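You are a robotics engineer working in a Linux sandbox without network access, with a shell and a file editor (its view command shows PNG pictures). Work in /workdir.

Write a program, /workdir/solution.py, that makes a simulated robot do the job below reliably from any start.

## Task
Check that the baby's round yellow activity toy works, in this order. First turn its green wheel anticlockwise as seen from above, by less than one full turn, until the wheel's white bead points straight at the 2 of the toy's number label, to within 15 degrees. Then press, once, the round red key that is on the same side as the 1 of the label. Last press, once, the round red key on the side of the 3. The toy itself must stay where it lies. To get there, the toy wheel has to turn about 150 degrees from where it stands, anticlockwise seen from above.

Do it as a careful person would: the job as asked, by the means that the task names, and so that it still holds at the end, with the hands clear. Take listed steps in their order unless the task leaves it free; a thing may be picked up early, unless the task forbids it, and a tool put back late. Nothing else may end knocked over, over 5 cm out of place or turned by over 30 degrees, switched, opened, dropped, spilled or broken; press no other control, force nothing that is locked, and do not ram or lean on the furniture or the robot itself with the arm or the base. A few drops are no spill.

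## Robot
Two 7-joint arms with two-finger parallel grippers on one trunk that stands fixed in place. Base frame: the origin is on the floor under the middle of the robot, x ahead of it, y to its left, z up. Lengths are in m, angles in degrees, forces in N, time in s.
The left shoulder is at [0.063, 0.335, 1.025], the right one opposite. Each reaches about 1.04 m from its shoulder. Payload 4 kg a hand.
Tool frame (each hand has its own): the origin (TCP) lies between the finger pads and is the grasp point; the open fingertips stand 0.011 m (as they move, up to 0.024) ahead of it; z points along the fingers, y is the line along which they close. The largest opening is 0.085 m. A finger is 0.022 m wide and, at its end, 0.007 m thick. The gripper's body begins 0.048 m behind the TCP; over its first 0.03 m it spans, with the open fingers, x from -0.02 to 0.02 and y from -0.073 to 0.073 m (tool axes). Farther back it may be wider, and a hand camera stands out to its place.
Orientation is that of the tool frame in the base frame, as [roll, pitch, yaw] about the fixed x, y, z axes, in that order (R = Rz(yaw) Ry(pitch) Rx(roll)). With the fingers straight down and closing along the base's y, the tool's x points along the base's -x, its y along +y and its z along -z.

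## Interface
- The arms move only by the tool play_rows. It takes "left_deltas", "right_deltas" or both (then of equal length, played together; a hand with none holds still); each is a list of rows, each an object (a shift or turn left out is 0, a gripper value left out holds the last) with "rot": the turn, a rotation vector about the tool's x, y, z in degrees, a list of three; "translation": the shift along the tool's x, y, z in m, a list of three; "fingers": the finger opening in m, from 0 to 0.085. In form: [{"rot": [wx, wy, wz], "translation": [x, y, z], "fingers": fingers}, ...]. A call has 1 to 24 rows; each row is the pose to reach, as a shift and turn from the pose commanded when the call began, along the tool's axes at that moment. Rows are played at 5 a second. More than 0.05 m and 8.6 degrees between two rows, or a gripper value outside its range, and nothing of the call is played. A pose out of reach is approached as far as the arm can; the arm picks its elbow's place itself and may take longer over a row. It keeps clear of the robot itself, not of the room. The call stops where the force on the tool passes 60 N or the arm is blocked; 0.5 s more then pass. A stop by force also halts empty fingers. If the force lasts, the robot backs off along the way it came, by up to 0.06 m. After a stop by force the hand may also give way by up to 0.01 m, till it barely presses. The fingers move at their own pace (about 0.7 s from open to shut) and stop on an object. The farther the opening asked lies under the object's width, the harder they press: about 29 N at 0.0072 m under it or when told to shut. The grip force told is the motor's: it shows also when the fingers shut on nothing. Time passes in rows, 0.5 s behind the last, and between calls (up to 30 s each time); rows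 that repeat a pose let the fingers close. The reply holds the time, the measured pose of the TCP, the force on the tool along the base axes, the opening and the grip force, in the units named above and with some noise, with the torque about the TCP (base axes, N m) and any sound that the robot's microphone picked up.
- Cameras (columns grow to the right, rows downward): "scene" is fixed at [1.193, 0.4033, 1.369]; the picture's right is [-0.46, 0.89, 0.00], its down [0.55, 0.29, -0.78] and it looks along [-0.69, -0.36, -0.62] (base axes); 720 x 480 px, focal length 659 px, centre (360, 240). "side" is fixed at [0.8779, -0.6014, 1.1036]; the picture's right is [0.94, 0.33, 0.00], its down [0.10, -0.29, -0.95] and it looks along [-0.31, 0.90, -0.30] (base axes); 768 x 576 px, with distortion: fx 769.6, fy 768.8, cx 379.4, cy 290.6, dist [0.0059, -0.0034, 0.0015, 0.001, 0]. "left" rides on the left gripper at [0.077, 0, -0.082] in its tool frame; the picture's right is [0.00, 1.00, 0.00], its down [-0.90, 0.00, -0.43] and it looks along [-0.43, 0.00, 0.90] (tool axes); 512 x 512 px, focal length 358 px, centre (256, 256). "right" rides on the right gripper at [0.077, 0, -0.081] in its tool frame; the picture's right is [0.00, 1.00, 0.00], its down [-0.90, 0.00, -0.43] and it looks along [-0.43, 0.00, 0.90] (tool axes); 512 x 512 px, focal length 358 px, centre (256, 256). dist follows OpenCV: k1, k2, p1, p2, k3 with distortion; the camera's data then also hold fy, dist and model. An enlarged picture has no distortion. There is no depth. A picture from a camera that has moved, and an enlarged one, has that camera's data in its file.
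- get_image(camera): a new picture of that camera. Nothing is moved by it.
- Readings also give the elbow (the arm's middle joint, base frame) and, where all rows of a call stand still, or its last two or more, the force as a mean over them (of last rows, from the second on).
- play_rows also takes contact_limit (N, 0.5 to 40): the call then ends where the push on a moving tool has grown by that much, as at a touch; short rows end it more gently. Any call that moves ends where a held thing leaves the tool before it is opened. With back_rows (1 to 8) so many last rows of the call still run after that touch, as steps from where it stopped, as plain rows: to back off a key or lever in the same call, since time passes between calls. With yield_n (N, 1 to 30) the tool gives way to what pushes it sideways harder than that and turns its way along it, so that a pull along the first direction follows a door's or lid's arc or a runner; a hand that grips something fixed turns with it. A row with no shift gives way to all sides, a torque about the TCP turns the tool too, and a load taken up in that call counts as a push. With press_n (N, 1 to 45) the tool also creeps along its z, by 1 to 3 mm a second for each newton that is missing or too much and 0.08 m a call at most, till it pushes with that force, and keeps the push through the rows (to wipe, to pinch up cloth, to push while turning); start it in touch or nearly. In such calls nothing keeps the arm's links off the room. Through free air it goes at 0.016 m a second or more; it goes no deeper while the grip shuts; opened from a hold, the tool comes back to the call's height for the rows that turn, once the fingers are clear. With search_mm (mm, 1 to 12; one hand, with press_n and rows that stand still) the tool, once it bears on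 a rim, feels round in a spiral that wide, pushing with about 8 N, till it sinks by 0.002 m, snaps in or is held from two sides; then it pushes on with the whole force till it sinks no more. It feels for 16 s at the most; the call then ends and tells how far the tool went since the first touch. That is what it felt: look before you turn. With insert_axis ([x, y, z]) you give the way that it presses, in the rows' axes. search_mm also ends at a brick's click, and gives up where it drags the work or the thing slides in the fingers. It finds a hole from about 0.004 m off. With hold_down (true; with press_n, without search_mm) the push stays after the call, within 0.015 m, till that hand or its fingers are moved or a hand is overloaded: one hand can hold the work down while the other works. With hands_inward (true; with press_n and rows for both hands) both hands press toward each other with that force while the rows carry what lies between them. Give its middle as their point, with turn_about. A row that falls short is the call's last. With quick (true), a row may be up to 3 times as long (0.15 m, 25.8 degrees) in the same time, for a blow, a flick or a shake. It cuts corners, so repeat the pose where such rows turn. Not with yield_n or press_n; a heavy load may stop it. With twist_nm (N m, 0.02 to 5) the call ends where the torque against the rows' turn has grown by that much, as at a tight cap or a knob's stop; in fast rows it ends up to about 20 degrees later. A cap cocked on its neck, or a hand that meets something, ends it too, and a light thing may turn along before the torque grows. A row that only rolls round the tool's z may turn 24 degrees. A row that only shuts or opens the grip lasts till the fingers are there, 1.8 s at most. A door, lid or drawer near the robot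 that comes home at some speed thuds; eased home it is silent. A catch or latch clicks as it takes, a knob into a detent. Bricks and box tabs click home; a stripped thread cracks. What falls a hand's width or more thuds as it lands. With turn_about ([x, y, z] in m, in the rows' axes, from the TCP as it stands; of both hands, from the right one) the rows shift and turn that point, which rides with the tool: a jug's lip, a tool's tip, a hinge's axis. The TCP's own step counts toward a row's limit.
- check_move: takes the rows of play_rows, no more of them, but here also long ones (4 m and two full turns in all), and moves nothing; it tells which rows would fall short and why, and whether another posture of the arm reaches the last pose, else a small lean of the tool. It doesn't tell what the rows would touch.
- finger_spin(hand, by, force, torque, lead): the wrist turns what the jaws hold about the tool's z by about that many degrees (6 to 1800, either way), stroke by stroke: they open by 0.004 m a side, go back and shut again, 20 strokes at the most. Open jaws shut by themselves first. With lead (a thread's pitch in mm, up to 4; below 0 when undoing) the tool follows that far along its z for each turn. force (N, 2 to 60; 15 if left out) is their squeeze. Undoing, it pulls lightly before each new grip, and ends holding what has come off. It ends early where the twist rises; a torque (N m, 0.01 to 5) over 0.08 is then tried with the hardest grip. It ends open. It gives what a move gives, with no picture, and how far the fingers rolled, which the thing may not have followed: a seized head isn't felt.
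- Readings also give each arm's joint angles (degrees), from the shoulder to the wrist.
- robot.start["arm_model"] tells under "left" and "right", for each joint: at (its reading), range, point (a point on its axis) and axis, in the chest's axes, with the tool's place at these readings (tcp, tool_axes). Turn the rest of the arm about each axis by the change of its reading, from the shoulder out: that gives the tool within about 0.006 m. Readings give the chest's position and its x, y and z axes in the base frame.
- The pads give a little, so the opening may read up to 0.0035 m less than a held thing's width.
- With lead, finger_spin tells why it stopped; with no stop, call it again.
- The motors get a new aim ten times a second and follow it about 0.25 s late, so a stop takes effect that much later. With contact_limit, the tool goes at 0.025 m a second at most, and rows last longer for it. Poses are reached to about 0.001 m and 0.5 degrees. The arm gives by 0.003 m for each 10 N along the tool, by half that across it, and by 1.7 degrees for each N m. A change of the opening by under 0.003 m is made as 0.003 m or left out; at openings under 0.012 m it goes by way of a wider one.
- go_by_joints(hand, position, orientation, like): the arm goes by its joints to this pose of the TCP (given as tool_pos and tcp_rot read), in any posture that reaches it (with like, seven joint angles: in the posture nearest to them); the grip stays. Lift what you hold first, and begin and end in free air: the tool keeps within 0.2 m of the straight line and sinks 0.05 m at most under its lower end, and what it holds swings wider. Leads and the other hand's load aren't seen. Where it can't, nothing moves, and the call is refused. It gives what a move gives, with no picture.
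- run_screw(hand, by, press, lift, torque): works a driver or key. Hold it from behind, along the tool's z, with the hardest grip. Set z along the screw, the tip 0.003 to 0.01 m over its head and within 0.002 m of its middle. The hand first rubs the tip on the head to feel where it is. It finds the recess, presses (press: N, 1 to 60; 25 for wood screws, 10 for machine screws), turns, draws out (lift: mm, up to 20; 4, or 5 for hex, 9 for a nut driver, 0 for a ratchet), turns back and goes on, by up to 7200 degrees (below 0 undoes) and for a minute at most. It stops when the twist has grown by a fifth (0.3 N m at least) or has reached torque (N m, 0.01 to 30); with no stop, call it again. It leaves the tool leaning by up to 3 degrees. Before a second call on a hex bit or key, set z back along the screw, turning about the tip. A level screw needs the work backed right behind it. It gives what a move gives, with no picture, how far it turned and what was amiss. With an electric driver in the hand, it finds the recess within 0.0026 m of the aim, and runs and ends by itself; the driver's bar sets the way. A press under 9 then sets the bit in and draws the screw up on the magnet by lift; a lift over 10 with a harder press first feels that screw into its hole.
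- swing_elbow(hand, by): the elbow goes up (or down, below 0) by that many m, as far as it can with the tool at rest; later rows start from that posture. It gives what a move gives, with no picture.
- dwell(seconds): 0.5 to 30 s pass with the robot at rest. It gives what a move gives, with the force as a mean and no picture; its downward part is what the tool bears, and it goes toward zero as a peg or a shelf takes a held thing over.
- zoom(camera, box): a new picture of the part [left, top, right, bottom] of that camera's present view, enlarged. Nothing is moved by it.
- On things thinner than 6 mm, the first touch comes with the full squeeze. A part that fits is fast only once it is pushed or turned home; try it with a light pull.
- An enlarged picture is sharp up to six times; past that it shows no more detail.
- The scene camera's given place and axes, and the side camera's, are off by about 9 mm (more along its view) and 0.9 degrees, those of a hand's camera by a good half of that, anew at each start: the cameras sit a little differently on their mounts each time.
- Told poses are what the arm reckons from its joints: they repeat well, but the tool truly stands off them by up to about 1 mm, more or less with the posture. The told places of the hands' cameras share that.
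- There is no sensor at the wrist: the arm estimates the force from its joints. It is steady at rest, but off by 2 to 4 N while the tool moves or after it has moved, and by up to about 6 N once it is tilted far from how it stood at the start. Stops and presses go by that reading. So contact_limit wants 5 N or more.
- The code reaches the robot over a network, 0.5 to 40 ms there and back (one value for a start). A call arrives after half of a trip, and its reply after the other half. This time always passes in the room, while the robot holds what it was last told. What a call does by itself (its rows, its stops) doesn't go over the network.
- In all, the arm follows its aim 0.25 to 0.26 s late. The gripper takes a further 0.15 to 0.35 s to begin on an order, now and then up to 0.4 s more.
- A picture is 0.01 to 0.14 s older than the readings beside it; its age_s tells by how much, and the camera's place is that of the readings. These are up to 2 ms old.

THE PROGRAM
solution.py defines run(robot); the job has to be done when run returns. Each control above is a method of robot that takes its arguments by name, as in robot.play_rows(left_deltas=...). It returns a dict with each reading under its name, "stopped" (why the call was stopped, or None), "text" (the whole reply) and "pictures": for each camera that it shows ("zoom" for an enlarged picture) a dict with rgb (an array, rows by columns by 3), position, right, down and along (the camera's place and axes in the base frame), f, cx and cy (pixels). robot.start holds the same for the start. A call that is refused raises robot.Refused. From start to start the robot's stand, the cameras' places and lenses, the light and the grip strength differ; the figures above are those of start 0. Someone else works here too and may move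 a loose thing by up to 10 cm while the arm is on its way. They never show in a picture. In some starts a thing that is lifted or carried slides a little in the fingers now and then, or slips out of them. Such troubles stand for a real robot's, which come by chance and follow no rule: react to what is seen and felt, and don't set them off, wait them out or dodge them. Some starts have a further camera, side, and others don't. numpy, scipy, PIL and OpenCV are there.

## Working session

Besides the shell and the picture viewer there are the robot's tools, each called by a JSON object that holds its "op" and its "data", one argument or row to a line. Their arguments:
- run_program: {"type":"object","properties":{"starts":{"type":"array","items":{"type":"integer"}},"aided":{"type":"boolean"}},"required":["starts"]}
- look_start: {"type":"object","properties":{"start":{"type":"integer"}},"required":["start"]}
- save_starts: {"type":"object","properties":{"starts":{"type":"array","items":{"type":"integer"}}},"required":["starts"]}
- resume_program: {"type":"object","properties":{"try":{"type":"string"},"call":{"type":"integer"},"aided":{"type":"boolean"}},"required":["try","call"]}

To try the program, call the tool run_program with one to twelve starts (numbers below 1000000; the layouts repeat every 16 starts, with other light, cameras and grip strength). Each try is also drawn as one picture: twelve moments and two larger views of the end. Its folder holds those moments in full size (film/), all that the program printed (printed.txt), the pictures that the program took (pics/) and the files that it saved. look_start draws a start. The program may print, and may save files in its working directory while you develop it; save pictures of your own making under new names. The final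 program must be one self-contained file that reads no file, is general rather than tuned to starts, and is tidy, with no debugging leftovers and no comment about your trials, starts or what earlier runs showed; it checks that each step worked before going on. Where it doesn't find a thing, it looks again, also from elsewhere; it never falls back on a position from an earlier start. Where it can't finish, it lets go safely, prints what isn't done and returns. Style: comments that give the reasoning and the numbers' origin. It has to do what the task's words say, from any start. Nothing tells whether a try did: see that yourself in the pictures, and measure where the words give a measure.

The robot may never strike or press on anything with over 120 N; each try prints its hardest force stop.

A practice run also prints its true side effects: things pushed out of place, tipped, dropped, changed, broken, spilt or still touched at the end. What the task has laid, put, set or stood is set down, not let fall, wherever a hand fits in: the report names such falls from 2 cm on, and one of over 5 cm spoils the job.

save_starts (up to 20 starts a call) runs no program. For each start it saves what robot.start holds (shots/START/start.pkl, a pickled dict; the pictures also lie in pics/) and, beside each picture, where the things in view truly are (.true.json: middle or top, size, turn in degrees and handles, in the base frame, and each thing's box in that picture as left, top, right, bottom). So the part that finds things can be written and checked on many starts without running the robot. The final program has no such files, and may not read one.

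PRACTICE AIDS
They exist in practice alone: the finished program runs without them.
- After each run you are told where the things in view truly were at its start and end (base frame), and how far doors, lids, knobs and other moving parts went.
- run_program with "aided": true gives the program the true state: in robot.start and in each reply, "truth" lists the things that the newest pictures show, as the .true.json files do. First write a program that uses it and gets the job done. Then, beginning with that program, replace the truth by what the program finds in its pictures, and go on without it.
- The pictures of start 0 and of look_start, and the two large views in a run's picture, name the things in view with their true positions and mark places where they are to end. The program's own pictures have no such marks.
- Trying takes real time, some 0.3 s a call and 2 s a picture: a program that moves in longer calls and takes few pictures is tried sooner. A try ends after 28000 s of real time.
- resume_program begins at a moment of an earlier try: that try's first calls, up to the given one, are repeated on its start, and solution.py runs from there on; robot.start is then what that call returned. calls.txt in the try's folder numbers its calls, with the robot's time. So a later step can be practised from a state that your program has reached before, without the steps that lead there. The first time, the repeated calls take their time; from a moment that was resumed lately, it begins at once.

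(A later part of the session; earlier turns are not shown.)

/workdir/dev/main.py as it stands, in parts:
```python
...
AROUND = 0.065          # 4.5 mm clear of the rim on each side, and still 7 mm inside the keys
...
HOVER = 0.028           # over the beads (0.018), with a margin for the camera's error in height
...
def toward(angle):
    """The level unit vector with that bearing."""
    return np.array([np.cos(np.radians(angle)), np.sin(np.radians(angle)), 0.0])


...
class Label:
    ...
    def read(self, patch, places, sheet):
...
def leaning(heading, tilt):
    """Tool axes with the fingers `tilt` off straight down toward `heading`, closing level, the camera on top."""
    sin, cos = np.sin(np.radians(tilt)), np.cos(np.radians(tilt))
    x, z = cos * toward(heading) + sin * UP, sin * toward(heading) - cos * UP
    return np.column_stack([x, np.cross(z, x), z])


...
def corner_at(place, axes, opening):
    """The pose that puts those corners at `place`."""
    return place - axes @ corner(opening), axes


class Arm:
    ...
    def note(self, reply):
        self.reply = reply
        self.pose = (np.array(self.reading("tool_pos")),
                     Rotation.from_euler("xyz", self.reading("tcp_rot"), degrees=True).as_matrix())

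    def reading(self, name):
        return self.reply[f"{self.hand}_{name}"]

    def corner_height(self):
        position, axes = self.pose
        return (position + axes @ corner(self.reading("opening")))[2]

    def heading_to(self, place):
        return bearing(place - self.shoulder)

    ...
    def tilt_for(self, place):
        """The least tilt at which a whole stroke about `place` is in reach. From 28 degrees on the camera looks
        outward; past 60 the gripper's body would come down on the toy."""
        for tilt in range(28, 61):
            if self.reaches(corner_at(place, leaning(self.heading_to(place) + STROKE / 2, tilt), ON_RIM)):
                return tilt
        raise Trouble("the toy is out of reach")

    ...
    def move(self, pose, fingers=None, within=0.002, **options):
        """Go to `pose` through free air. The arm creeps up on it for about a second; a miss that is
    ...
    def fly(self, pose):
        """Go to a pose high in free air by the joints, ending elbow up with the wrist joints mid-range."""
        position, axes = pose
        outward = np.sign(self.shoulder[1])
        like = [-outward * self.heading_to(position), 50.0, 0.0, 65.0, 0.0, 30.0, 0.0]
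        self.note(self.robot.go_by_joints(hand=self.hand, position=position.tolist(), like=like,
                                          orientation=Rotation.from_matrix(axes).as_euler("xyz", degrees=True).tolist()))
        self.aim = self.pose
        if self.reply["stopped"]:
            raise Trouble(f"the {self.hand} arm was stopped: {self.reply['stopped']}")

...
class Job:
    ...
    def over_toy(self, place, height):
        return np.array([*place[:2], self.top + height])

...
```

```bash
cd /workdir && sed -n 1,75p dev/main.py; echo ......; sed -n '/^class Job/,$p' dev/main.py
```

```text
"""Check the baby's activity toy: turn its wheel until the white bead points at the 2, then press the
key on the side of the 1, then the key on the side of the 3.

The toy lies too far out for a hand that points straight down, so the hand leans outward, its camera
on top, and works with the lower corners of its fingertips. They pinch the wheel's rim and swing about
the wheel's upright axis, stroke by stroke; shut together, they press the keys. The toy is light and
slides easily, so the hand camera is first calibrated on it and its height is found by touch.

Lengths are in m, angles in degrees, forces in N. A pose is (position, 3 x 3 axes) in the base frame.
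"""
import cv2
import numpy as np
from scipy.optimize import least_squares
from scipy.spatial.transform import Rotation

UP = np.array([0.0, 0.0, 1.0])

# The toy's sizes, measured in close pictures and by touch. Heights count from its yellow top.
TOY_RADIUS = 0.088
WHEEL_RADIUS = 0.028
WHEEL_RIM = 0.005       # height of the outline that a camera above sees
BEAD_ORBIT = 0.017      # from the wheel's axis to a bead's middle
BEAD_RADIUS = 0.0055
BEAD_HEIGHT = 0.012
KEY_RADIUS = 0.011
KEY_RIM = 0.0015        # height of its outline
KEY_TOP = 0.0055
KEY_BOTTOM = 0.0025     # its top when pressed home
LABEL_SIZE = (0.030, 0.070)

# Finger openings.
WIDE = 0.085
AROUND = 0.065          # 4.5 mm clear of the rim on each side, and still 7 mm inside the keys
ON_RIM = 0.057          # what the opening reads with the wheel held
PINCH = 0.052           # 4 mm under the wheel's width: a firm hold, short of the full squeeze

# Heights of the fingertips' lower corners over the toy's top.
HOVER = 0.028           # over the beads (0.018), with a margin for the camera's error in height
GRIP_LOW = 0.0008       # 0.0005 lower, a pinch clamps the top as well and would turn the whole toy
GRIP_HIGH = 0.0026      # 0.0005 higher, it misses the rim's widest place and rides up the dome
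GRIP = (GRIP_LOW + GRIP_HIGH) / 2
FINGER_GIVE = 0.0004    # by which the told pose sinks in under a touch of 5 N

# Distances of the hand camera from the wheel.
FAR = 0.30              # the fingers stay 0.15 over the toy, several times the fixed cameras' error
NEAR = 0.19             # the whole toy still shows between the open fingers
ASIDE = 0.25            # it still does with the camera 0.07 to one side

GRAIN = 0.0004          # size of a pixel in a picture redrawn as from above; about the camera's own from NEAR

STROKE = 52.0           # a wider swing takes the wrist too far from the shoulder
AIM_SHORT = 2.0         # what falls short can still be turned anticlockwise; an overshoot can't
AIM_WITHIN = 5.0        # a third of the 15 degrees that the task allows
ACCEPT_WITHIN = 10.0    # the rest of them is left for the error of measuring
TOY_SLACK = 6.0         # a grip nudges the toy by up to 3 degrees; more means that it turns with the wheel


class Trouble(Exception):
    """A step did not go as it should, and may be tried again."""


class GiveUp(Exception):
    """A step failed in a way that another try could only make worse."""


def bearing(v):
    """Direction of a vector seen from above, anticlockwise from the base's x."""
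    return float(np.degrees(np.arctan2(v[1], v[0])))


def toward(angle):
    """The level unit vector with that bearing."""
    return np.array([np.cos(np.radians(angle)), np.sin(np.radians(angle)), 0.0])


......
class Job:
    def __init__(self, robot):
        self.robot = robot
        self.arm = None
        self.mount_error = np.zeros(6)
        self.wheel = None       # where the wheel was last seen
        self.top = None         # height of the toy's top
        self.to_turn = None     # how far the wheel has yet to go, anticlockwise
        self.pressed = set()    # digits whose key has gone down: never a second time
        # The hands start clear of everything on the counter; no search goes lower.
        self.safe_height = min(robot.start[f"{hand}_tool_pos"][2] for hand in ("left", "right"))

    # Finding the toy.

    def guesses(self):
        """Where to look with the hand: where the fixed cameras see the wheel now, then all over the counter in reach."""
        for camera in ("scene", "side"):
            if camera in self.robot.start["pictures"]:
                place = spot_wheel(View(self.robot.get_image(camera=camera)["pictures"][camera]))
                if place is not None:
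                    yield place
        for x, y in ((0.82, 0.0), (0.78, 0.2), (0.78, -0.2), (0.92, 0.0)):
            yield np.array([x, y, self.safe_height - 0.18])

    def choose_arm(self, place):
        """Work with the arm on the toy's side, and take the other hand out of the wrist's swing."""
        self.arm, idle = sorted((Arm(self.robot, hand) for hand in ("left", "right")),
                                key=lambda arm: level_gap(arm.shoulder, place))
        position, axes = idle.pose
        idle.glide((np.array([position[0] - 0.03, idle.shoulder[1], position[2]]), axes))

    def overview(self, place):
        position, axes = self.arm.viewing(place, FAR)
        return np.array([*position[:2], max(position[2], self.safe_height)]), axes

    def find_toy(self):
        """Bring the hand camera high over the toy; gives a sighting of its wheel and keys."""
        for place in self.guesses():
            if self.arm is None:
                self.choose_arm(place)
            try:
                self.arm.fly(self.overview(place))
                for _ in range(3):   # seen partly or far off the middle, it is looked at again from over it
                    view = View(self.arm.picture(), self.mount_error)
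                    seen = spot_wheel(view)
                    if seen is None:
                        break
                    sighting = Sighting(view, seen[2] - WHEEL_RIM)
                    if sighting.shows("keys") and level_gap(seen, place) < 0.06:
                        self.wheel = sighting.wheel
                        return sighting
                    place = seen
                    self.arm.move(self.overview(place), WIDE)
            except (Trouble, self.robot.Refused) as why:
                print(f"Looking elsewhere: {why}")
        raise Trouble("the toy was not found")

    def sight(self):
        return Sighting(View(self.arm.picture(), self.mount_error), self.top)

    def look(self, *parts, side=0.0):
        """A sighting of the wheel and those parts. A lamp's glare can blank the label; that spot is about as
        wide as the label and follows the camera, so further looks are taken from well aside."""
        for distance, back, left in ((NEAR, 0.0, 0.0), (ASIDE, 0.04, 0.07), (ASIDE, 0.04, -0.07), (ASIDE, 0.09, 0.0)):
            position, axes = self.arm.viewing(self.wheel, distance, side)
            heading = self.arm.heading_to(self.wheel)
            self.arm.move((position - back * toward(heading) + left * toward(heading + 90), axes), WIDE)
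            sighting = self.sight()
            if sighting.shows():
                self.wheel = sighting.wheel
            if sighting.shows(*parts):
                return sighting
        raise Trouble(f"these could not all be made out: {', '.join(('wheel', *parts))}")

    def calibrate(self):
        """The camera sits some 5 mm off its told place, and a grip that far off would shove the toy. Seen
        from two sides the toy seems to circle by that error, which gives it; the high view gives the scale."""
        sightings = [self.find_toy()]
        self.top = self.wheel[2] - WHEEL_RIM
        sightings += [self.look("keys", side=side) for side in (-35.0, 35.0)]
        mount_error, top, miss = fit_mount(sightings)
        if miss > 0.0015 or np.abs(mount_error[:3]).max() > 0.025:   # else five times the stated error
            raise Trouble("the views of the toy disagree")
        self.mount_error, self.top = mount_error, top
        self.wheel = Sighting(View(sightings[-1].view.picture, mount_error), top).wheel
        if self.wheel is None:
            raise Trouble("the wheel's size doesn't fit the views")

    def over_toy(self, place, height):
        return np.array([*place[:2], self.top + height])

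    def confirm_unmoved(self):
        """Last look before the fingers go down: the wheel must still be where the move was planned for."""
        sighting = self.sight()
        if not sighting.shows() or level_gap(sighting.wheel, self.wheel) > 0.004:
            raise Trouble("the toy is not where it was seen")
        return sighting

    def feel_top(self):
        """The views leave the height open by about 0.01. So lower the fingers on both sides of the wheel until
        they stop following; the arm gives about 1 mm a newton out here, which makes that a touch of some 5 N."""
        arm, step = self.arm, 0.003
        axes = leaning(arm.heading_to(self.wheel), arm.tilt_for(self.wheel))
        arm.move(corner_at(self.over_toy(self.wheel, HOVER), axes, AROUND), AROUND)
        sighting = self.confirm_unmoved()
        arm.move(corner_at(self.over_toy(sighting.wheel, 0.018), axes, AROUND), within=0.001, step=0.01, contact_limit=10)
        free_force = arm.reading("contact_force")[2]
        while arm.corner_height() > self.top - 0.02:
            before = arm.corner_height()
            arm.glide((arm.aim[0] - step * UP, axes))
            if before - arm.corner_height() < step / 3 and arm.reading("contact_force")[2] - free_force > 1.5:
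                break
        else:
            raise Trouble("the toy's top was not felt")
        error = arm.corner_height() + FINGER_GIVE - self.top
        arm.rise(HOVER)
        self.top += error
        self.wheel = sighting.wheel + error * UP
        self.mount_error[:3] += error * UP @ sighting.view.axes

    def prepare(self):
        self.calibrate()
        self.feel_top()

    # Turning the wheel.

    def measure_turn(self):
        """Update what is left to turn: at first the whole anticlockwise way, later the reading nearest to the reckoning."""
        sighting = self.look("bead", "digits")
        angle = sighting.bead_to_two()
        self.to_turn = angle % 360.0 if self.to_turn is None else self.to_turn + wrap(angle - self.to_turn)
        return sighting

    def take_rim(self, pose):
        """Pinch the rim at `pose`. The arm may settle 1 mm off its aim, too much for so thin a rim, so the
        height is set by the measured pose and checked again with the wheel held."""
        arm = self.arm
        for _ in range(3):
            arm.move(pose, within=(0.0015, 0.0015, 0.0004), step=0.008, contact_limit=10)
            arm.set_fingers(PINCH)
            held = abs(arm.reading("opening") - ON_RIM) < 0.002 and arm.reading("grasp_force") > 8
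            if held and GRIP_LOW < arm.corner_height() - self.top < GRIP_HIGH:
                return
            arm.set_fingers(AROUND)
        raise Trouble("the fingers did not take the wheel's rim")

    def stroke(self, axis, angle, slant):
        """Pinch the rim, swing by `angle` about the upright through `axis`, let go and lift.
        `slant` is how the label lay before."""
        arm = self.arm
        first, tilt = arm.heading_to(axis) - angle / 2, arm.tilt_for(axis)

        def at(height, turned=0.0):
            return corner_at(self.over_toy(axis, height), leaning(first + turned, tilt), ON_RIM)

        arm.move(at(HOVER), AROUND)
        self.confirm_unmoved()
        self.take_rim(at(GRIP))
        # Every 18 degrees at most the label shows whether the toy holds still; if not, the stroke ends there.
        for turns in np.array_split(np.linspace(0.0, angle, int(abs(angle) / 4) + 2), int(abs(angle) / 18) + 1):
            # Aiming 1.5 mm lower keeps the toy on the counter, whose friction holds it while the wheel turns.
            arm.play([at(GRIP - 0.0015, turned) for turned in turns], PINCH)
            label = Label(View(arm.picture(), self.mount_error), axis, self.top)
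            if label.slant is not None and line_angle(label.slant, slant) > TOY_SLACK:
                break
        self.to_turn -= turns[-1]
        arm.play([at(GRIP, turns[-1])] * 3, AROUND)
        arm.move(at(HOVER, turns[-1]), step=0.01)

    def turn_wheel(self):
        sighting = self.measure_turn()
        axis = self.wheel
        for _ in range(int(abs(self.to_turn) / STROKE) + 4):
            # A little past the 2 is left so: the wheel is to go anticlockwise.
            if -ACCEPT_WITHIN < self.to_turn < AIM_WITHIN:
                return
            # Each grip centres the wheel on the hand's axis. Keeping that axis keeps the few mm that the camera
            # still errs by from adding up, stroke by stroke, to a shift of the toy.
            if level_gap(self.wheel, axis) > 0.005:
                axis = self.wheel
            way, slant = self.to_turn - AIM_SHORT, sighting.slant
            self.stroke(axis, way / np.ceil(abs(way) / STROKE), slant)
            sighting = self.measure_turn()
            if line_angle(sighting.slant, slant) > TOY_SLACK:
                raise Trouble(f"the toy has turned by {line_angle(sighting.slant, slant):.0f} degrees")
        if abs(self.to_turn) > ACCEPT_WITHIN:
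            raise Trouble(f"the wheel did not follow; it is {self.to_turn:.0f} degrees short")

    # Pressing the keys.

    def push_key(self, key, axes):
        """Push straight down until the key has clicked and is home, and no harder, as force drags the toy.
        Tells whether the key went down."""
        arm, clicked = self.arm, False
        # An aim 5 mm under the key's end makes about 6 N and takes a light key home in one smooth move;
        # a stiffer one gets 2 N more each time.
        for aim in np.arange(KEY_BOTTOM - 0.005, -0.05, -0.002):
            arm.glide(corner_at(self.over_toy(key, aim), axes, 0.0), step=0.002)
            if clicked:
                break
            clicked = "click" in arm.reply["text"]
            force = arm.reading("contact_force")[2]
            short = arm.corner_height() + FINGER_GIVE - self.top - KEY_BOTTOM
            if clicked and short < 0.0:
                break
            if not clicked and (force > 45 or (force > 12 and short < 0.0005) or short < -0.004):
                return abs(short) < 0.0015   # unheard, the height at which it stopped has to tell
        return clicked

    def press_key(self, digit):
        arm = self.arm
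        if digit in self.pressed:
            return
        sighting = self.look("keys", "digits")
        side = sighting.digits[digit] - sighting.digits[2]
        key = max(sighting.keys, key=lambda k: k @ side)
        axes = leaning(arm.heading_to(key), arm.tilt_for(self.wheel))
        above, near = (corner_at(self.over_toy(key, height), axes, 0.0) for height in (HOVER + 0.005, KEY_TOP + 0.004))
        arm.move(above, 0.0)
        if (self.wheel - key) @ toward(arm.heading_to(key)) > 0.005:   # over a key beside or beyond the wheel, the hand hides it
            self.confirm_unmoved()
        arm.move(near, within=0.0015, step=0.01)
        try:
            if self.push_key(key, axes):
                self.pressed.add(digit)
        except Trouble as why:
            raise GiveUp(f"{why}; the key may have gone down, and must not be pressed twice")
        arm.glide(near, step=0.002, rest=0)   # unloaded slowly, the tip doesn't pull the toy along
        arm.move(above, step=0.01)
        if digit not in self.pressed:
            if level_gap(self.look().wheel, sighting.wheel) > 2 * KEY_RADIUS:
                raise Trouble("the toy had been moved, so the push missed the key")
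            raise GiveUp("the key neither clicked nor went down as it should")

    # The whole.

    def let_go(self):
        """Free the wheel if it is held, and rise straight up, clear of the toy."""
        arm = self.arm
        if arm is not None and arm.pose[0][2] < self.safe_height - 0.02:
            if 0.01 < arm.reading("opening") < AROUND - 0.003:
                arm.set_fingers(AROUND)
            arm.rise(0.04)
            position, axes = arm.pose
            # Higher up the wrist needs to come nearer the shoulder.
            arm.glide((position + 0.08 * UP - 0.05 * toward(arm.heading_to(position)), axes), WIDE)

    def attempt(self, step, *arguments):
        """Do a step; after trouble, let go, find the toy afresh and try again. Gives the last trouble, or None."""
        trouble = None
        for _ in range(4):
            try:
                if trouble is not None:
                    print(f"Trying again: {trouble}")
                    self.let_go()
                    if step != self.prepare:
                        self.prepare()
                step(*arguments)
                return None
            except GiveUp as why:
                return why
            except (Trouble, self.robot.Refused) as why:
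                trouble = why
        return trouble

    def check_wheel(self):
        self.measure_turn()
        if abs(self.to_turn) > 15.0:
            raise Trouble(f"the white bead ends {self.to_turn:.0f} degrees off the 2")


def run(robot):
    job = Job(robot)
    steps = [("find the toy", job.prepare),
             ("turn the wheel", job.turn_wheel),
             ("press the key by the 1", job.press_key, 1),
             ("press the key by the 3", job.press_key, 3),
             ("check the wheel", job.check_wheel)]
    for number, (_, *step) in enumerate(steps):
        trouble = job.attempt(*step)
        if trouble is not None:
            print(f"Stopped: {trouble}. Not done: {', '.join(name for name, *_ in steps[number:])}.")
            break
    else:
        print(f"Done: the white bead is {abs(job.to_turn):.1f} degrees off the 2, and each key was pressed once.")
    try:
        job.let_go()
    except (Trouble, robot.Refused) as why:
        print(f"The hand did not get fully clear: {why}")
```

```bash
cd /workdir && python3 - <<'E'
s=open('dev/main.py').read()
def rep(a,b):
    global s
    assert s.count(a)==1,(s.count(a),a)
    s=s.replace(a,b)
rep('''        """Where to look with the hand: where the fixed cameras see the wheel now, then all over the counter in reach."""''',
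    '''        """Where to look with the hand: where the fixed cameras see the wheel now, then all over what is in reach."""''')
rep('''        for x, y in ((0.82, 0.0), (0.78, 0.2), (0.78, -0.2), (0.92, 0.0)):
            yield np.array([x, y, self.safe_height - 0.18])
''','''        # A picture from the hands' starting height is some 0.4 wide, so these overlap by half.
        for x in (0.8, 0.6):
            for y in (0.0, 0.2, -0.2):
                yield np.array([x, y, self.safe_height - 0.2])
''')
rep('''        arm.move(corner_at(self.over_toy(sighting.wheel, 0.018), axes, AROUND), within=0.001, step=0.01, contact_limit=10)
        free_force = arm.reading("contact_force")[2]
        while arm.corner_height() > self.top - 0.02:
''','''        # One step down first, so that the force is read after the same kind of move as those that follow.
        arm.move(corner_at(self.over_toy(sighting.wheel, HOVER - step), axes, AROUND), within=0.001, contact_limit=10)
        free_force = arm.reading("contact_force")[2]
        while arm.corner_height() > self.top - HOVER:
''')
rep('''        """Update what is left to turn: at first the whole anticlockwise way, later the reading nearest to the reckoning."""''',
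    '''        """Update what is left to turn: at first the whole anticlockwise way, later the value nearest the reckoning."""''')
rep('''            # A little past the 2 is left so: the wheel is to go anticlockwise.
''','''            # A bead a little past the 2 stays there, since the wheel is to go anticlockwise.
''')
rep('''        axes = leaning(arm.heading_to(key), arm.tilt_for(self.wheel))
''','''        heading = arm.heading_to(key)
        axes = leaning(heading, arm.tilt_for(self.wheel))
''')
rep('''        if (self.wheel - key) @ toward(arm.heading_to(key)) > 0.005:   # over a key beside or beyond the wheel, the hand hides it
''','''        if (self.wheel - key) @ toward(heading) > 0.005:   # over a key beside or beyond it, the hand hides the wheel
''')
rep('''        """Push straight down until the key has clicked and is home, and no harder, as force drags the toy.
        Tells whether the key went down."""''','''        """Push straight down until the key has clicked and is home, and no harder, as force drags the toy.
        45 N is more than any control takes. Tells whether the key went down."""''')
rep('''        self.note(self.robot.go_by_joints(hand=self.hand, position=position.tolist(), like=like,
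                                          orientation=Rotation.from_matrix(axes).as_euler("xyz", degrees=True).tolist()))
''','''        angles = Rotation.from_matrix(axes).as_euler("xyz", degrees=True).tolist()
        self.note(self.robot.go_by_joints(hand=self.hand, position=position.tolist(), orientation=angles, like=like))
''')
open('dev/main.py','w').write(s)
E
awk 'length>120{print FILENAME": "FNR": "length}' dev/main.py; python3 -m pyflakes dev/main.py 2>&1 | head; wc -l dev/main.py; grep -n -i -E "truth|open\(|pickle|trial|start [0-9]" dev/main.py
cat > dev/sc.py <<'E'

SCENARIOS = {40: {"blind": ("scene", "side")}, 41: {"blind": ("scene", "side")}, 42: {"blind": ("scene", "side"), "dark": (2,)}}
E
cat dev/main.py dev/dbg.py dev/sc.py dev/harness.py > solution.py
```

```text
python3.13: No module named pyflakes
737 dev/main.py
```

{"op": "run_program", "data": {
  "starts": [40,41,42]
}}

```text
start 40: the program ran to its end; ended at 109 s after 88 calls; force stops 0; side effects: none; picture: runs/015_start40/film.png
truly, at the start (base frame, m): toy wheel middle [0.868, 0.0, 0.759], turned to 60.0 degrees (shut 0.0, open 180.0); left toy key middle [0.832, 0.045, 0.754], slid to -0.0 (shut 0.0, open 0.003); right toy key middle [0.832, -0.045, 0.754], slid to -0.0 (shut 0.0, open 0.003); baby activity toy middle [0.87, 0.0, 0.736], turned -90.0 degrees
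truly, at the end (base frame, m): toy wheel middle [0.867, 0.0, 0.759], turned to 211.3 degrees (shut 0.0, open 180.0); left toy key middle [0.832, 0.046, 0.754], slid to -0.0 (shut 0.0, open 0.003); right toy key middle [0.83, -0.044, 0.754], slid to -0.0 (shut 0.0, open 0.003); baby activity toy middle [0.869, 0.0, 0.737], turned -92.0 degrees
truly, parts that move: toy wheel turns from 0 (shut) to 180 (open) degrees: 60 at the start, 58.8 to 211.5 on the way, 211.3 at the end; left toy key slides from 0 (shut) to 3 (open) mm: -0 at the start, -0 to 3 on the way, -0 at the end; right toy key slides from 0 (shut) to 3 (open) mm: -0 at the start, -0 to 3 on the way, -0 at the end
scenario {'blind': ('scene', 'side')} dir/runs/015_start40
Done: the white bead is 2.5 degrees off the 2, and each key was pressed once.

start 41: the program ran to its end; ended at 108 s after 85 calls; force stops 0; side effects: none; picture: runs/015_start41/film.png
truly, at the start (base frame, m): toy wheel middle [0.818, 0.0, 0.759], turned to 60.0 degrees (shut 0.0, open 180.0); left toy key middle [0.782, 0.045, 0.754], slid to -0.0 (shut 0.0, open 0.003); right toy key middle [0.782, -0.045, 0.754], slid to -0.0 (shut 0.0, open 0.003)
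truly, at the end (base frame, m): toy wheel middle [0.817, 0.002, 0.759], turned to 212.2 degrees (shut 0.0, open 180.0); left toy key middle [0.783, 0.048, 0.754], slid to -0.0 (shut 0.0, open 0.003); right toy key middle [0.779, -0.042, 0.754], slid to -0.0 (shut 0.0, open 0.003); baby activity toy middle [0.819, 0.002, 0.737], turned -92.0 degrees
truly, parts that move: toy wheel turns from 0 (shut) to 180 (open) degrees: 60 at the start, 60 to 212.2 on the way, 212.2 at the end; left toy key slides from 0 (shut) to 3 (open) mm: -0 at the start, -0 to 3 on the way, -0 at the end; right toy key slides from 0 (shut) to 3 (open) mm: -0 at the start, -0 to 3 on the way, -0 at the end
scenario {'blind': ('scene', 'side')} dir/runs/015_start41
Done: the white bead is 1.2 degrees off the 2, and each key was pressed once.

start 42: the program ran to its end; ended at 113 s after 92 calls; force stops 0; side effects: none; picture: runs/015_start42/film.png
truly, at the start (base frame, m): toy wheel middle [0.868, 0.0, 0.759], turned to 60.0 degrees (shut 0.0, open 180.0); left toy key middle [0.832, 0.045, 0.754], slid to -0.0 (shut 0.0, open 0.003); right toy key middle [0.832, -0.045, 0.754], slid to -0.0 (shut 0.0, open 0.003)
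truly, at the end (base frame, m): toy wheel middle [0.865, 0.0, 0.759], turned to 212.9 degrees (shut 0.0, open 180.0); left toy key middle [0.829, 0.045, 0.754], slid to -0.0 (shut 0.0, open 0.003); right toy key middle [0.829, -0.045, 0.754], slid to -0.0 (shut 0.0, open 0.003); baby activity toy middle [0.867, 0.0, 0.737], turned -90.0 degrees
truly, parts that move: toy wheel turns from 0 (shut) to 180 (open) degrees: 60 at the start, 60 to 212.9 on the way, 212.9 at the end; left toy key slides from 0 (shut) to 3 (open) mm: -0 at the start, -0 to 3 on the way, -0 at the end; right toy key slides from 0 (shut) to 3 (open) mm: -0 at the start, -0 to 3 on the way, -0 at the end
scenario {'blind': ('scene', 'side'), 'dark': (2,)} dir/runs/015_start42
Done: the white bead is 0.7 degrees off the 2, and each key was pressed once.
```

```bash
cd /workdir && cp dev/main.py solution.py && wc -l solution.py && sed -n 1,260p solution.py
```

```text
737 solution.py
"""Check the baby's activity toy: turn its wheel until the white bead points at the 2, then press the
key on the side of the 1, then the key on the side of the 3.

The toy lies too far out for a hand that points straight down, so the hand leans outward, its camera
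on top, and works with the lower corners of its fingertips. They pinch the wheel's rim and swing about
the wheel's upright axis, stroke by stroke; shut together, they press the keys. The toy is light and
slides easily, so the hand camera is first calibrated on it and its height is found by touch.

Lengths are in m, angles in degrees, forces in N. A pose is (position, 3 x 3 axes) in the base frame.
"""
import cv2
import numpy as np
from scipy.optimize import least_squares
from scipy.spatial.transform import Rotation

UP = np.array([0.0, 0.0, 1.0])

# The toy's sizes, measured in close pictures and by touch. Heights count from its yellow top.
TOY_RADIUS = 0.088
WHEEL_RADIUS = 0.028
WHEEL_RIM = 0.005       # height of the outline that a camera above sees
BEAD_ORBIT = 0.017      # from the wheel's axis to a bead's middle
BEAD_RADIUS = 0.0055
BEAD_HEIGHT = 0.012
KEY_RADIUS = 0.011
KEY_RIM = 0.0015        # height of its outline
KEY_TOP = 0.0055
KEY_BOTTOM = 0.0025     # its top when pressed home
LABEL_SIZE = (0.030, 0.070)

# Finger openings.
WIDE = 0.085
AROUND = 0.065          # 4.5 mm clear of the rim on each side, and still 7 mm inside the keys
ON_RIM = 0.057          # what the opening reads with the wheel held
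PINCH = 0.052           # 4 mm under the wheel's width: a firm hold, short of the full squeeze

# Heights of the fingertips' lower corners over the toy's top.
HOVER = 0.028           # over the beads (0.018), with a margin for the camera's error in height
GRIP_LOW = 0.0008       # 0.0005 lower, a pinch clamps the top as well and would turn the whole toy
GRIP_HIGH = 0.0026      # 0.0005 higher, it misses the rim's widest place and rides up the dome
GRIP = (GRIP_LOW + GRIP_HIGH) / 2
FINGER_GIVE = 0.0004    # by which the told pose sinks in under a touch of 5 N

# Distances of the hand camera from the wheel.
FAR = 0.30              # the fingers stay 0.15 over the toy, several times the fixed cameras' error
NEAR = 0.19             # the whole toy still shows between the open fingers
ASIDE = 0.25            # it still does with the camera 0.07 to one side

GRAIN = 0.0004          # size of a pixel in a picture redrawn as from above; about the camera's own from NEAR

STROKE = 52.0           # a wider swing takes the wrist too far from the shoulder
AIM_SHORT = 2.0         # what falls short can still be turned anticlockwise; an overshoot can't
AIM_WITHIN = 5.0        # a third of the 15 degrees that the task allows
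ACCEPT_WITHIN = 10.0    # the rest of them is left for the error of measuring
TOY_SLACK = 6.0         # a grip nudges the toy by up to 3 degrees; more means that it turns with the wheel


class Trouble(Exception):
    """A step did not go as it should, and may be tried again."""


class GiveUp(Exception):
    """A step failed in a way that another try could only make worse."""


def bearing(v):
    """Direction of a vector seen from above, anticlockwise from the base's x."""
    return float(np.degrees(np.arctan2(v[1], v[0])))


def toward(angle):
    """The level unit vector with that bearing."""
    return np.array([np.cos(np.radians(angle)), np.sin(np.radians(angle)), 0.0])


def wrap(angle):
    return (angle + 180.0) % 360.0 - 180.0


def line_angle(a, b):
    """The angle between two lines with these bearings, 0 to 90."""
    return abs(wrap(2 * (a - b))) / 2


def level_gap(a, b):
    return float(np.linalg.norm(a[:2] - b[:2]))


# ---------------------------------------------------------------------------------------- seeing

class View:
    """A picture and its pinhole camera. `mount_error` is the shift (m) and turn (rad), in the camera's
    own axes, by which it truly stands off its told place."""

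    def __init__(self, picture, mount_error=np.zeros(6)):
        self.picture = picture
        self.rgb = picture["rgb"]
        told = np.column_stack([picture["right"], picture["down"], picture["along"]])
        self.position = picture["position"] + told @ mount_error[:3]
        self.axes = told @ Rotation.from_rotvec(mount_error[3:]).as_matrix()
        self.focal = np.array([picture["f"], picture.get("fy", picture["f"])])
        self.centre = np.array([picture["cx"], picture["cy"]]) - 0.5   # as an array index

    def to_pixels(self, points):
        local = (np.asarray(points) - self.position) @ self.axes
        return local[..., :2] / local[..., 2:] * self.focal + self.centre

    def to_level(self, pixels, z):
        """Where the rays through these pixels meet the level plane at height z."""
        flat = (np.asarray(pixels, float) - self.centre) / self.focal
        rays = np.concatenate([flat, np.ones_like(flat[..., :1])], axis=-1) @ self.axes.T
        return self.position + rays * (z - self.position[2]) / rays[..., 2:]

    def from_above(self, middle, half_width):
        """The level square round `middle` as from straight above, and each pixel's place."""
        steps = np.arange(-half_width, half_width, GRAIN)
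        across, down = np.meshgrid(steps, steps)
        places = middle + np.stack([across, -down, np.zeros_like(down)], axis=-1)
        pixels = self.to_pixels(places).astype(np.float32)
        return cv2.remap(self.rgb, pixels[..., 0], pixels[..., 1], cv2.INTER_LINEAR), places


def colours(rgb):
    """Masks by hue (0 to 180) and saturation, which shade and exposure leave nearly alone."""
    hue, sat, val = cv2.split(cv2.cvtColor(cv2.GaussianBlur(rgb, (0, 0), 0.7), cv2.COLOR_RGB2HSV))
    lit = val > 30
    return {"green": lit & (sat > 45) & (hue > 42) & (hue < 92),
            "yellow": lit & (sat > 90) & (hue > 13) & (hue < 36),
            "red": lit & (sat > 90) & ((hue < 10) | (hue > 168)),
            "blue": lit & (sat > 90) & (hue > 98) & (hue < 130),
            "pale": (val > 70) & (sat < 105)}


def outlines(mask, least_area):
    """Outer outlines of the mask's blobs, the largest first."""
    found = cv2.findContours(mask.astype(np.uint8), cv2.RETR_EXTERNAL, cv2.CHAIN_APPROX_NONE)[0]
    return sorted((c[:, 0] for c in found if cv2.contourArea(c) >= least_area), key=cv2.contourArea, reverse=True)


def filled(outline, shape):
    return cv2.fillConvexPoly(np.zeros(shape, np.uint8), cv2.convexHull(outline), 1) > 0


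def grown(mask, pixels):
    return cv2.dilate(mask.astype(np.uint8), cv2.getStructuringElement(cv2.MORPH_ELLIPSE, (2 * pixels + 1,) * 2)) > 0


def wheel_outline(masks):
    """The wheel is the green blob that lies within yellow; other green things in the room don't."""
    for outline in outlines(masks["green"], 120):
        disc = filled(outline, masks["green"].shape)
        ring = grown(disc, 3 + int(0.08 * np.sqrt(disc.sum()))) & ~grown(disc, 2)
        if masks["yellow"][ring].mean() > 0.45 and masks["green"][disc].mean() > 0.4:
            return outline
    return None


def spot_wheel(view):
    """The wheel's rough place from one picture, or None: its known width gives the distance."""
    outline = wheel_outline(colours(view.rgb))
    if outline is None:
        return None
    rays = view.to_level(outline, view.position[2] - 1.0) - view.position
    middle = (rays.min(axis=0) + rays.max(axis=0)) / 2
    width = np.ptp(rays @ toward(bearing(middle) + 90))   # across the view, where the rim's height adds nothing
    return view.position + middle * 2 * WHEEL_RADIUS / width


def fit_disc(view, outline, masks, z, radius):
    """Middle of a level disc, from the part of its outline that borders on yellow (the rest may be the
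    edge of a finger in front). None unless most of a circle of about that radius is there."""
    free = grown(masks["yellow"], 3)[outline[:, 1], outline[:, 0]]
    points = view.to_level(outline[free], z)[:, :2]
    if len(points) < 30:
        return None
    fit = least_squares(lambda c: np.linalg.norm(points - c[:2], axis=1) - c[2], [*points.mean(axis=0), radius],
                        loss="cauchy", f_scale=0.0004)
    on_circle = points[np.abs(fit.fun) < 0.0012] - fit.x[:2]
    covered = 15 * len(np.unique(np.degrees(np.arctan2(on_circle[:, 1], on_circle[:, 0])) // 15))
    if covered < 220 or abs(fit.x[2] - radius) > 0.15 * radius:
        return None
    return np.array([*fit.x[:2], z])


def find_keys(view, masks, wheel, top):
    """Both red keys, in anticlockwise order about the wheel, or None."""
    keys = []
    for outline in outlines(masks["red"], 100):
        key = fit_disc(view, outline, masks, top + KEY_RIM, KEY_RADIUS)
        if key is not None and WHEEL_RADIUS < level_gap(key, wheel) < TOY_RADIUS:
            keys.append(key)
    if len(keys) != 2:
        return None
    return keys if np.cross(keys[0] - wheel, keys[1] - wheel)[2] > 0 else keys[::-1]


def find_bead(view, wheel, top):
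    """Bearing of the white bead from the wheel's axis, or None. A highlight on the wheel is white too,
    so the bead is sought where the red and the blue one, a third of a turn each way from it, put it."""
    middle = np.array([*wheel[:2], top + BEAD_HEIGHT])
    patch, places = view.from_above(middle, WHEEL_RADIUS)
    masks = colours(patch)
    offsets = places - middle
    on_wheel = np.linalg.norm(offsets, axis=-1) < BEAD_ORBIT + 1.4 * BEAD_RADIUS
    bead_area = np.pi * (BEAD_RADIUS / GRAIN) ** 2

    def bead(mask):
        found = outlines(mask & on_wheel, 0.4 * bead_area)
        return offsets[filled(found[0], mask.shape)].mean(axis=0) if found else None

    red, blue = bead(masks["red"]), bead(masks["blue"])
    if red is None or blue is None:
        return None
    expected = BEAD_ORBIT * toward(bearing(-red - blue))
    white = bead(masks["pale"] & ~masks["green"] & (np.linalg.norm(offsets - expected, axis=-1) < 1.6 * BEAD_RADIUS))
    if white is None or level_gap(white, expected) > 0.7 * BEAD_RADIUS:
        return None
    # Taken from the three beads' own middle, the bearing is free of parallax.
    return bearing(white - (white + red + blue) / 3)


def glyph(ink):
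    """A digit's ink, centred, scaled to one height and blurred: the dot product of two is their likeness."""
    rows, columns = np.nonzero(ink)
    scale = 28.0 / (np.ptp(rows) + 1)
    shift = 20 - scale * np.array([columns.min() + columns.max(), rows.min() + rows.max()]) / 2
    image = cv2.warpAffine(ink.astype(np.float32), np.column_stack([scale * np.eye(2), shift]), (40, 40))
    image = cv2.GaussianBlur(image, (0, 0), 2.0).ravel()
    image -= image.mean()
    return image / np.linalg.norm(image)


class Label:
    """The number label in one picture. `slant` is the bearing of its long side, within half a turn, and shows
    even in glare; `digits` maps 1, 2 and 3 to their places. Either is None where it can't be made out."""

    def __init__(self, view, wheel, top):
        self.slant = self.digits = None
        patch, places = view.from_above(np.array([*wheel[:2], top]), TOY_RADIUS)
        masks, brightness = colours(patch), patch.max(axis=-1)
        if not masks["yellow"].any():
            return
        reach = np.linalg.norm(places[..., :2] - wheel[:2], axis=-1)
        paper = masks["pale"] & (reach > WHEEL_RADIUS + 0.002) & (reach < TOY_RADIUS - 0.008)
        paper &= brightness > 0.7 * np.median(brightness[masks["yellow"]])   # grey fingers are pale too, but darker
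        paper = cv2.morphologyEx(paper.astype(np.uint8), cv2.MORPH_OPEN, np.ones((3, 3), np.uint8))
        for outline in outlines(paper, 0.5 * np.prod(LABEL_SIZE) / GRAIN ** 2):
            _, (width, height), slant = cv2.minAreaRect(outline)
            if np.allclose(np.sort([width, height]) * GRAIN, LABEL_SIZE, rtol=0.15):
                self.slant = -(slant + 90 * (height > width))   # OpenCV counts clockwise
                self.digits = self.read(patch, places, sheet=~grown(~filled(outline, paper.shape), 3))

    def read(self, patch, places, sheet):
        redness = 1 - patch[..., 1] / np.maximum(patch[..., 0], 1.0)
        ink = sheet & (redness > np.median(redness[sheet]) + 0.1)
        blobs = [filled(outline, ink.shape) for outline in outlines(ink, 60)]
        if len(blobs) != 3:
            return None
        models = [glyph(cv2.putText(np.zeros((60, 60), np.uint8), digit, (10, 50), cv2.FONT_HERSHEY_SIMPLEX, 2, 1, 4))
                  for digit in "123"]
```

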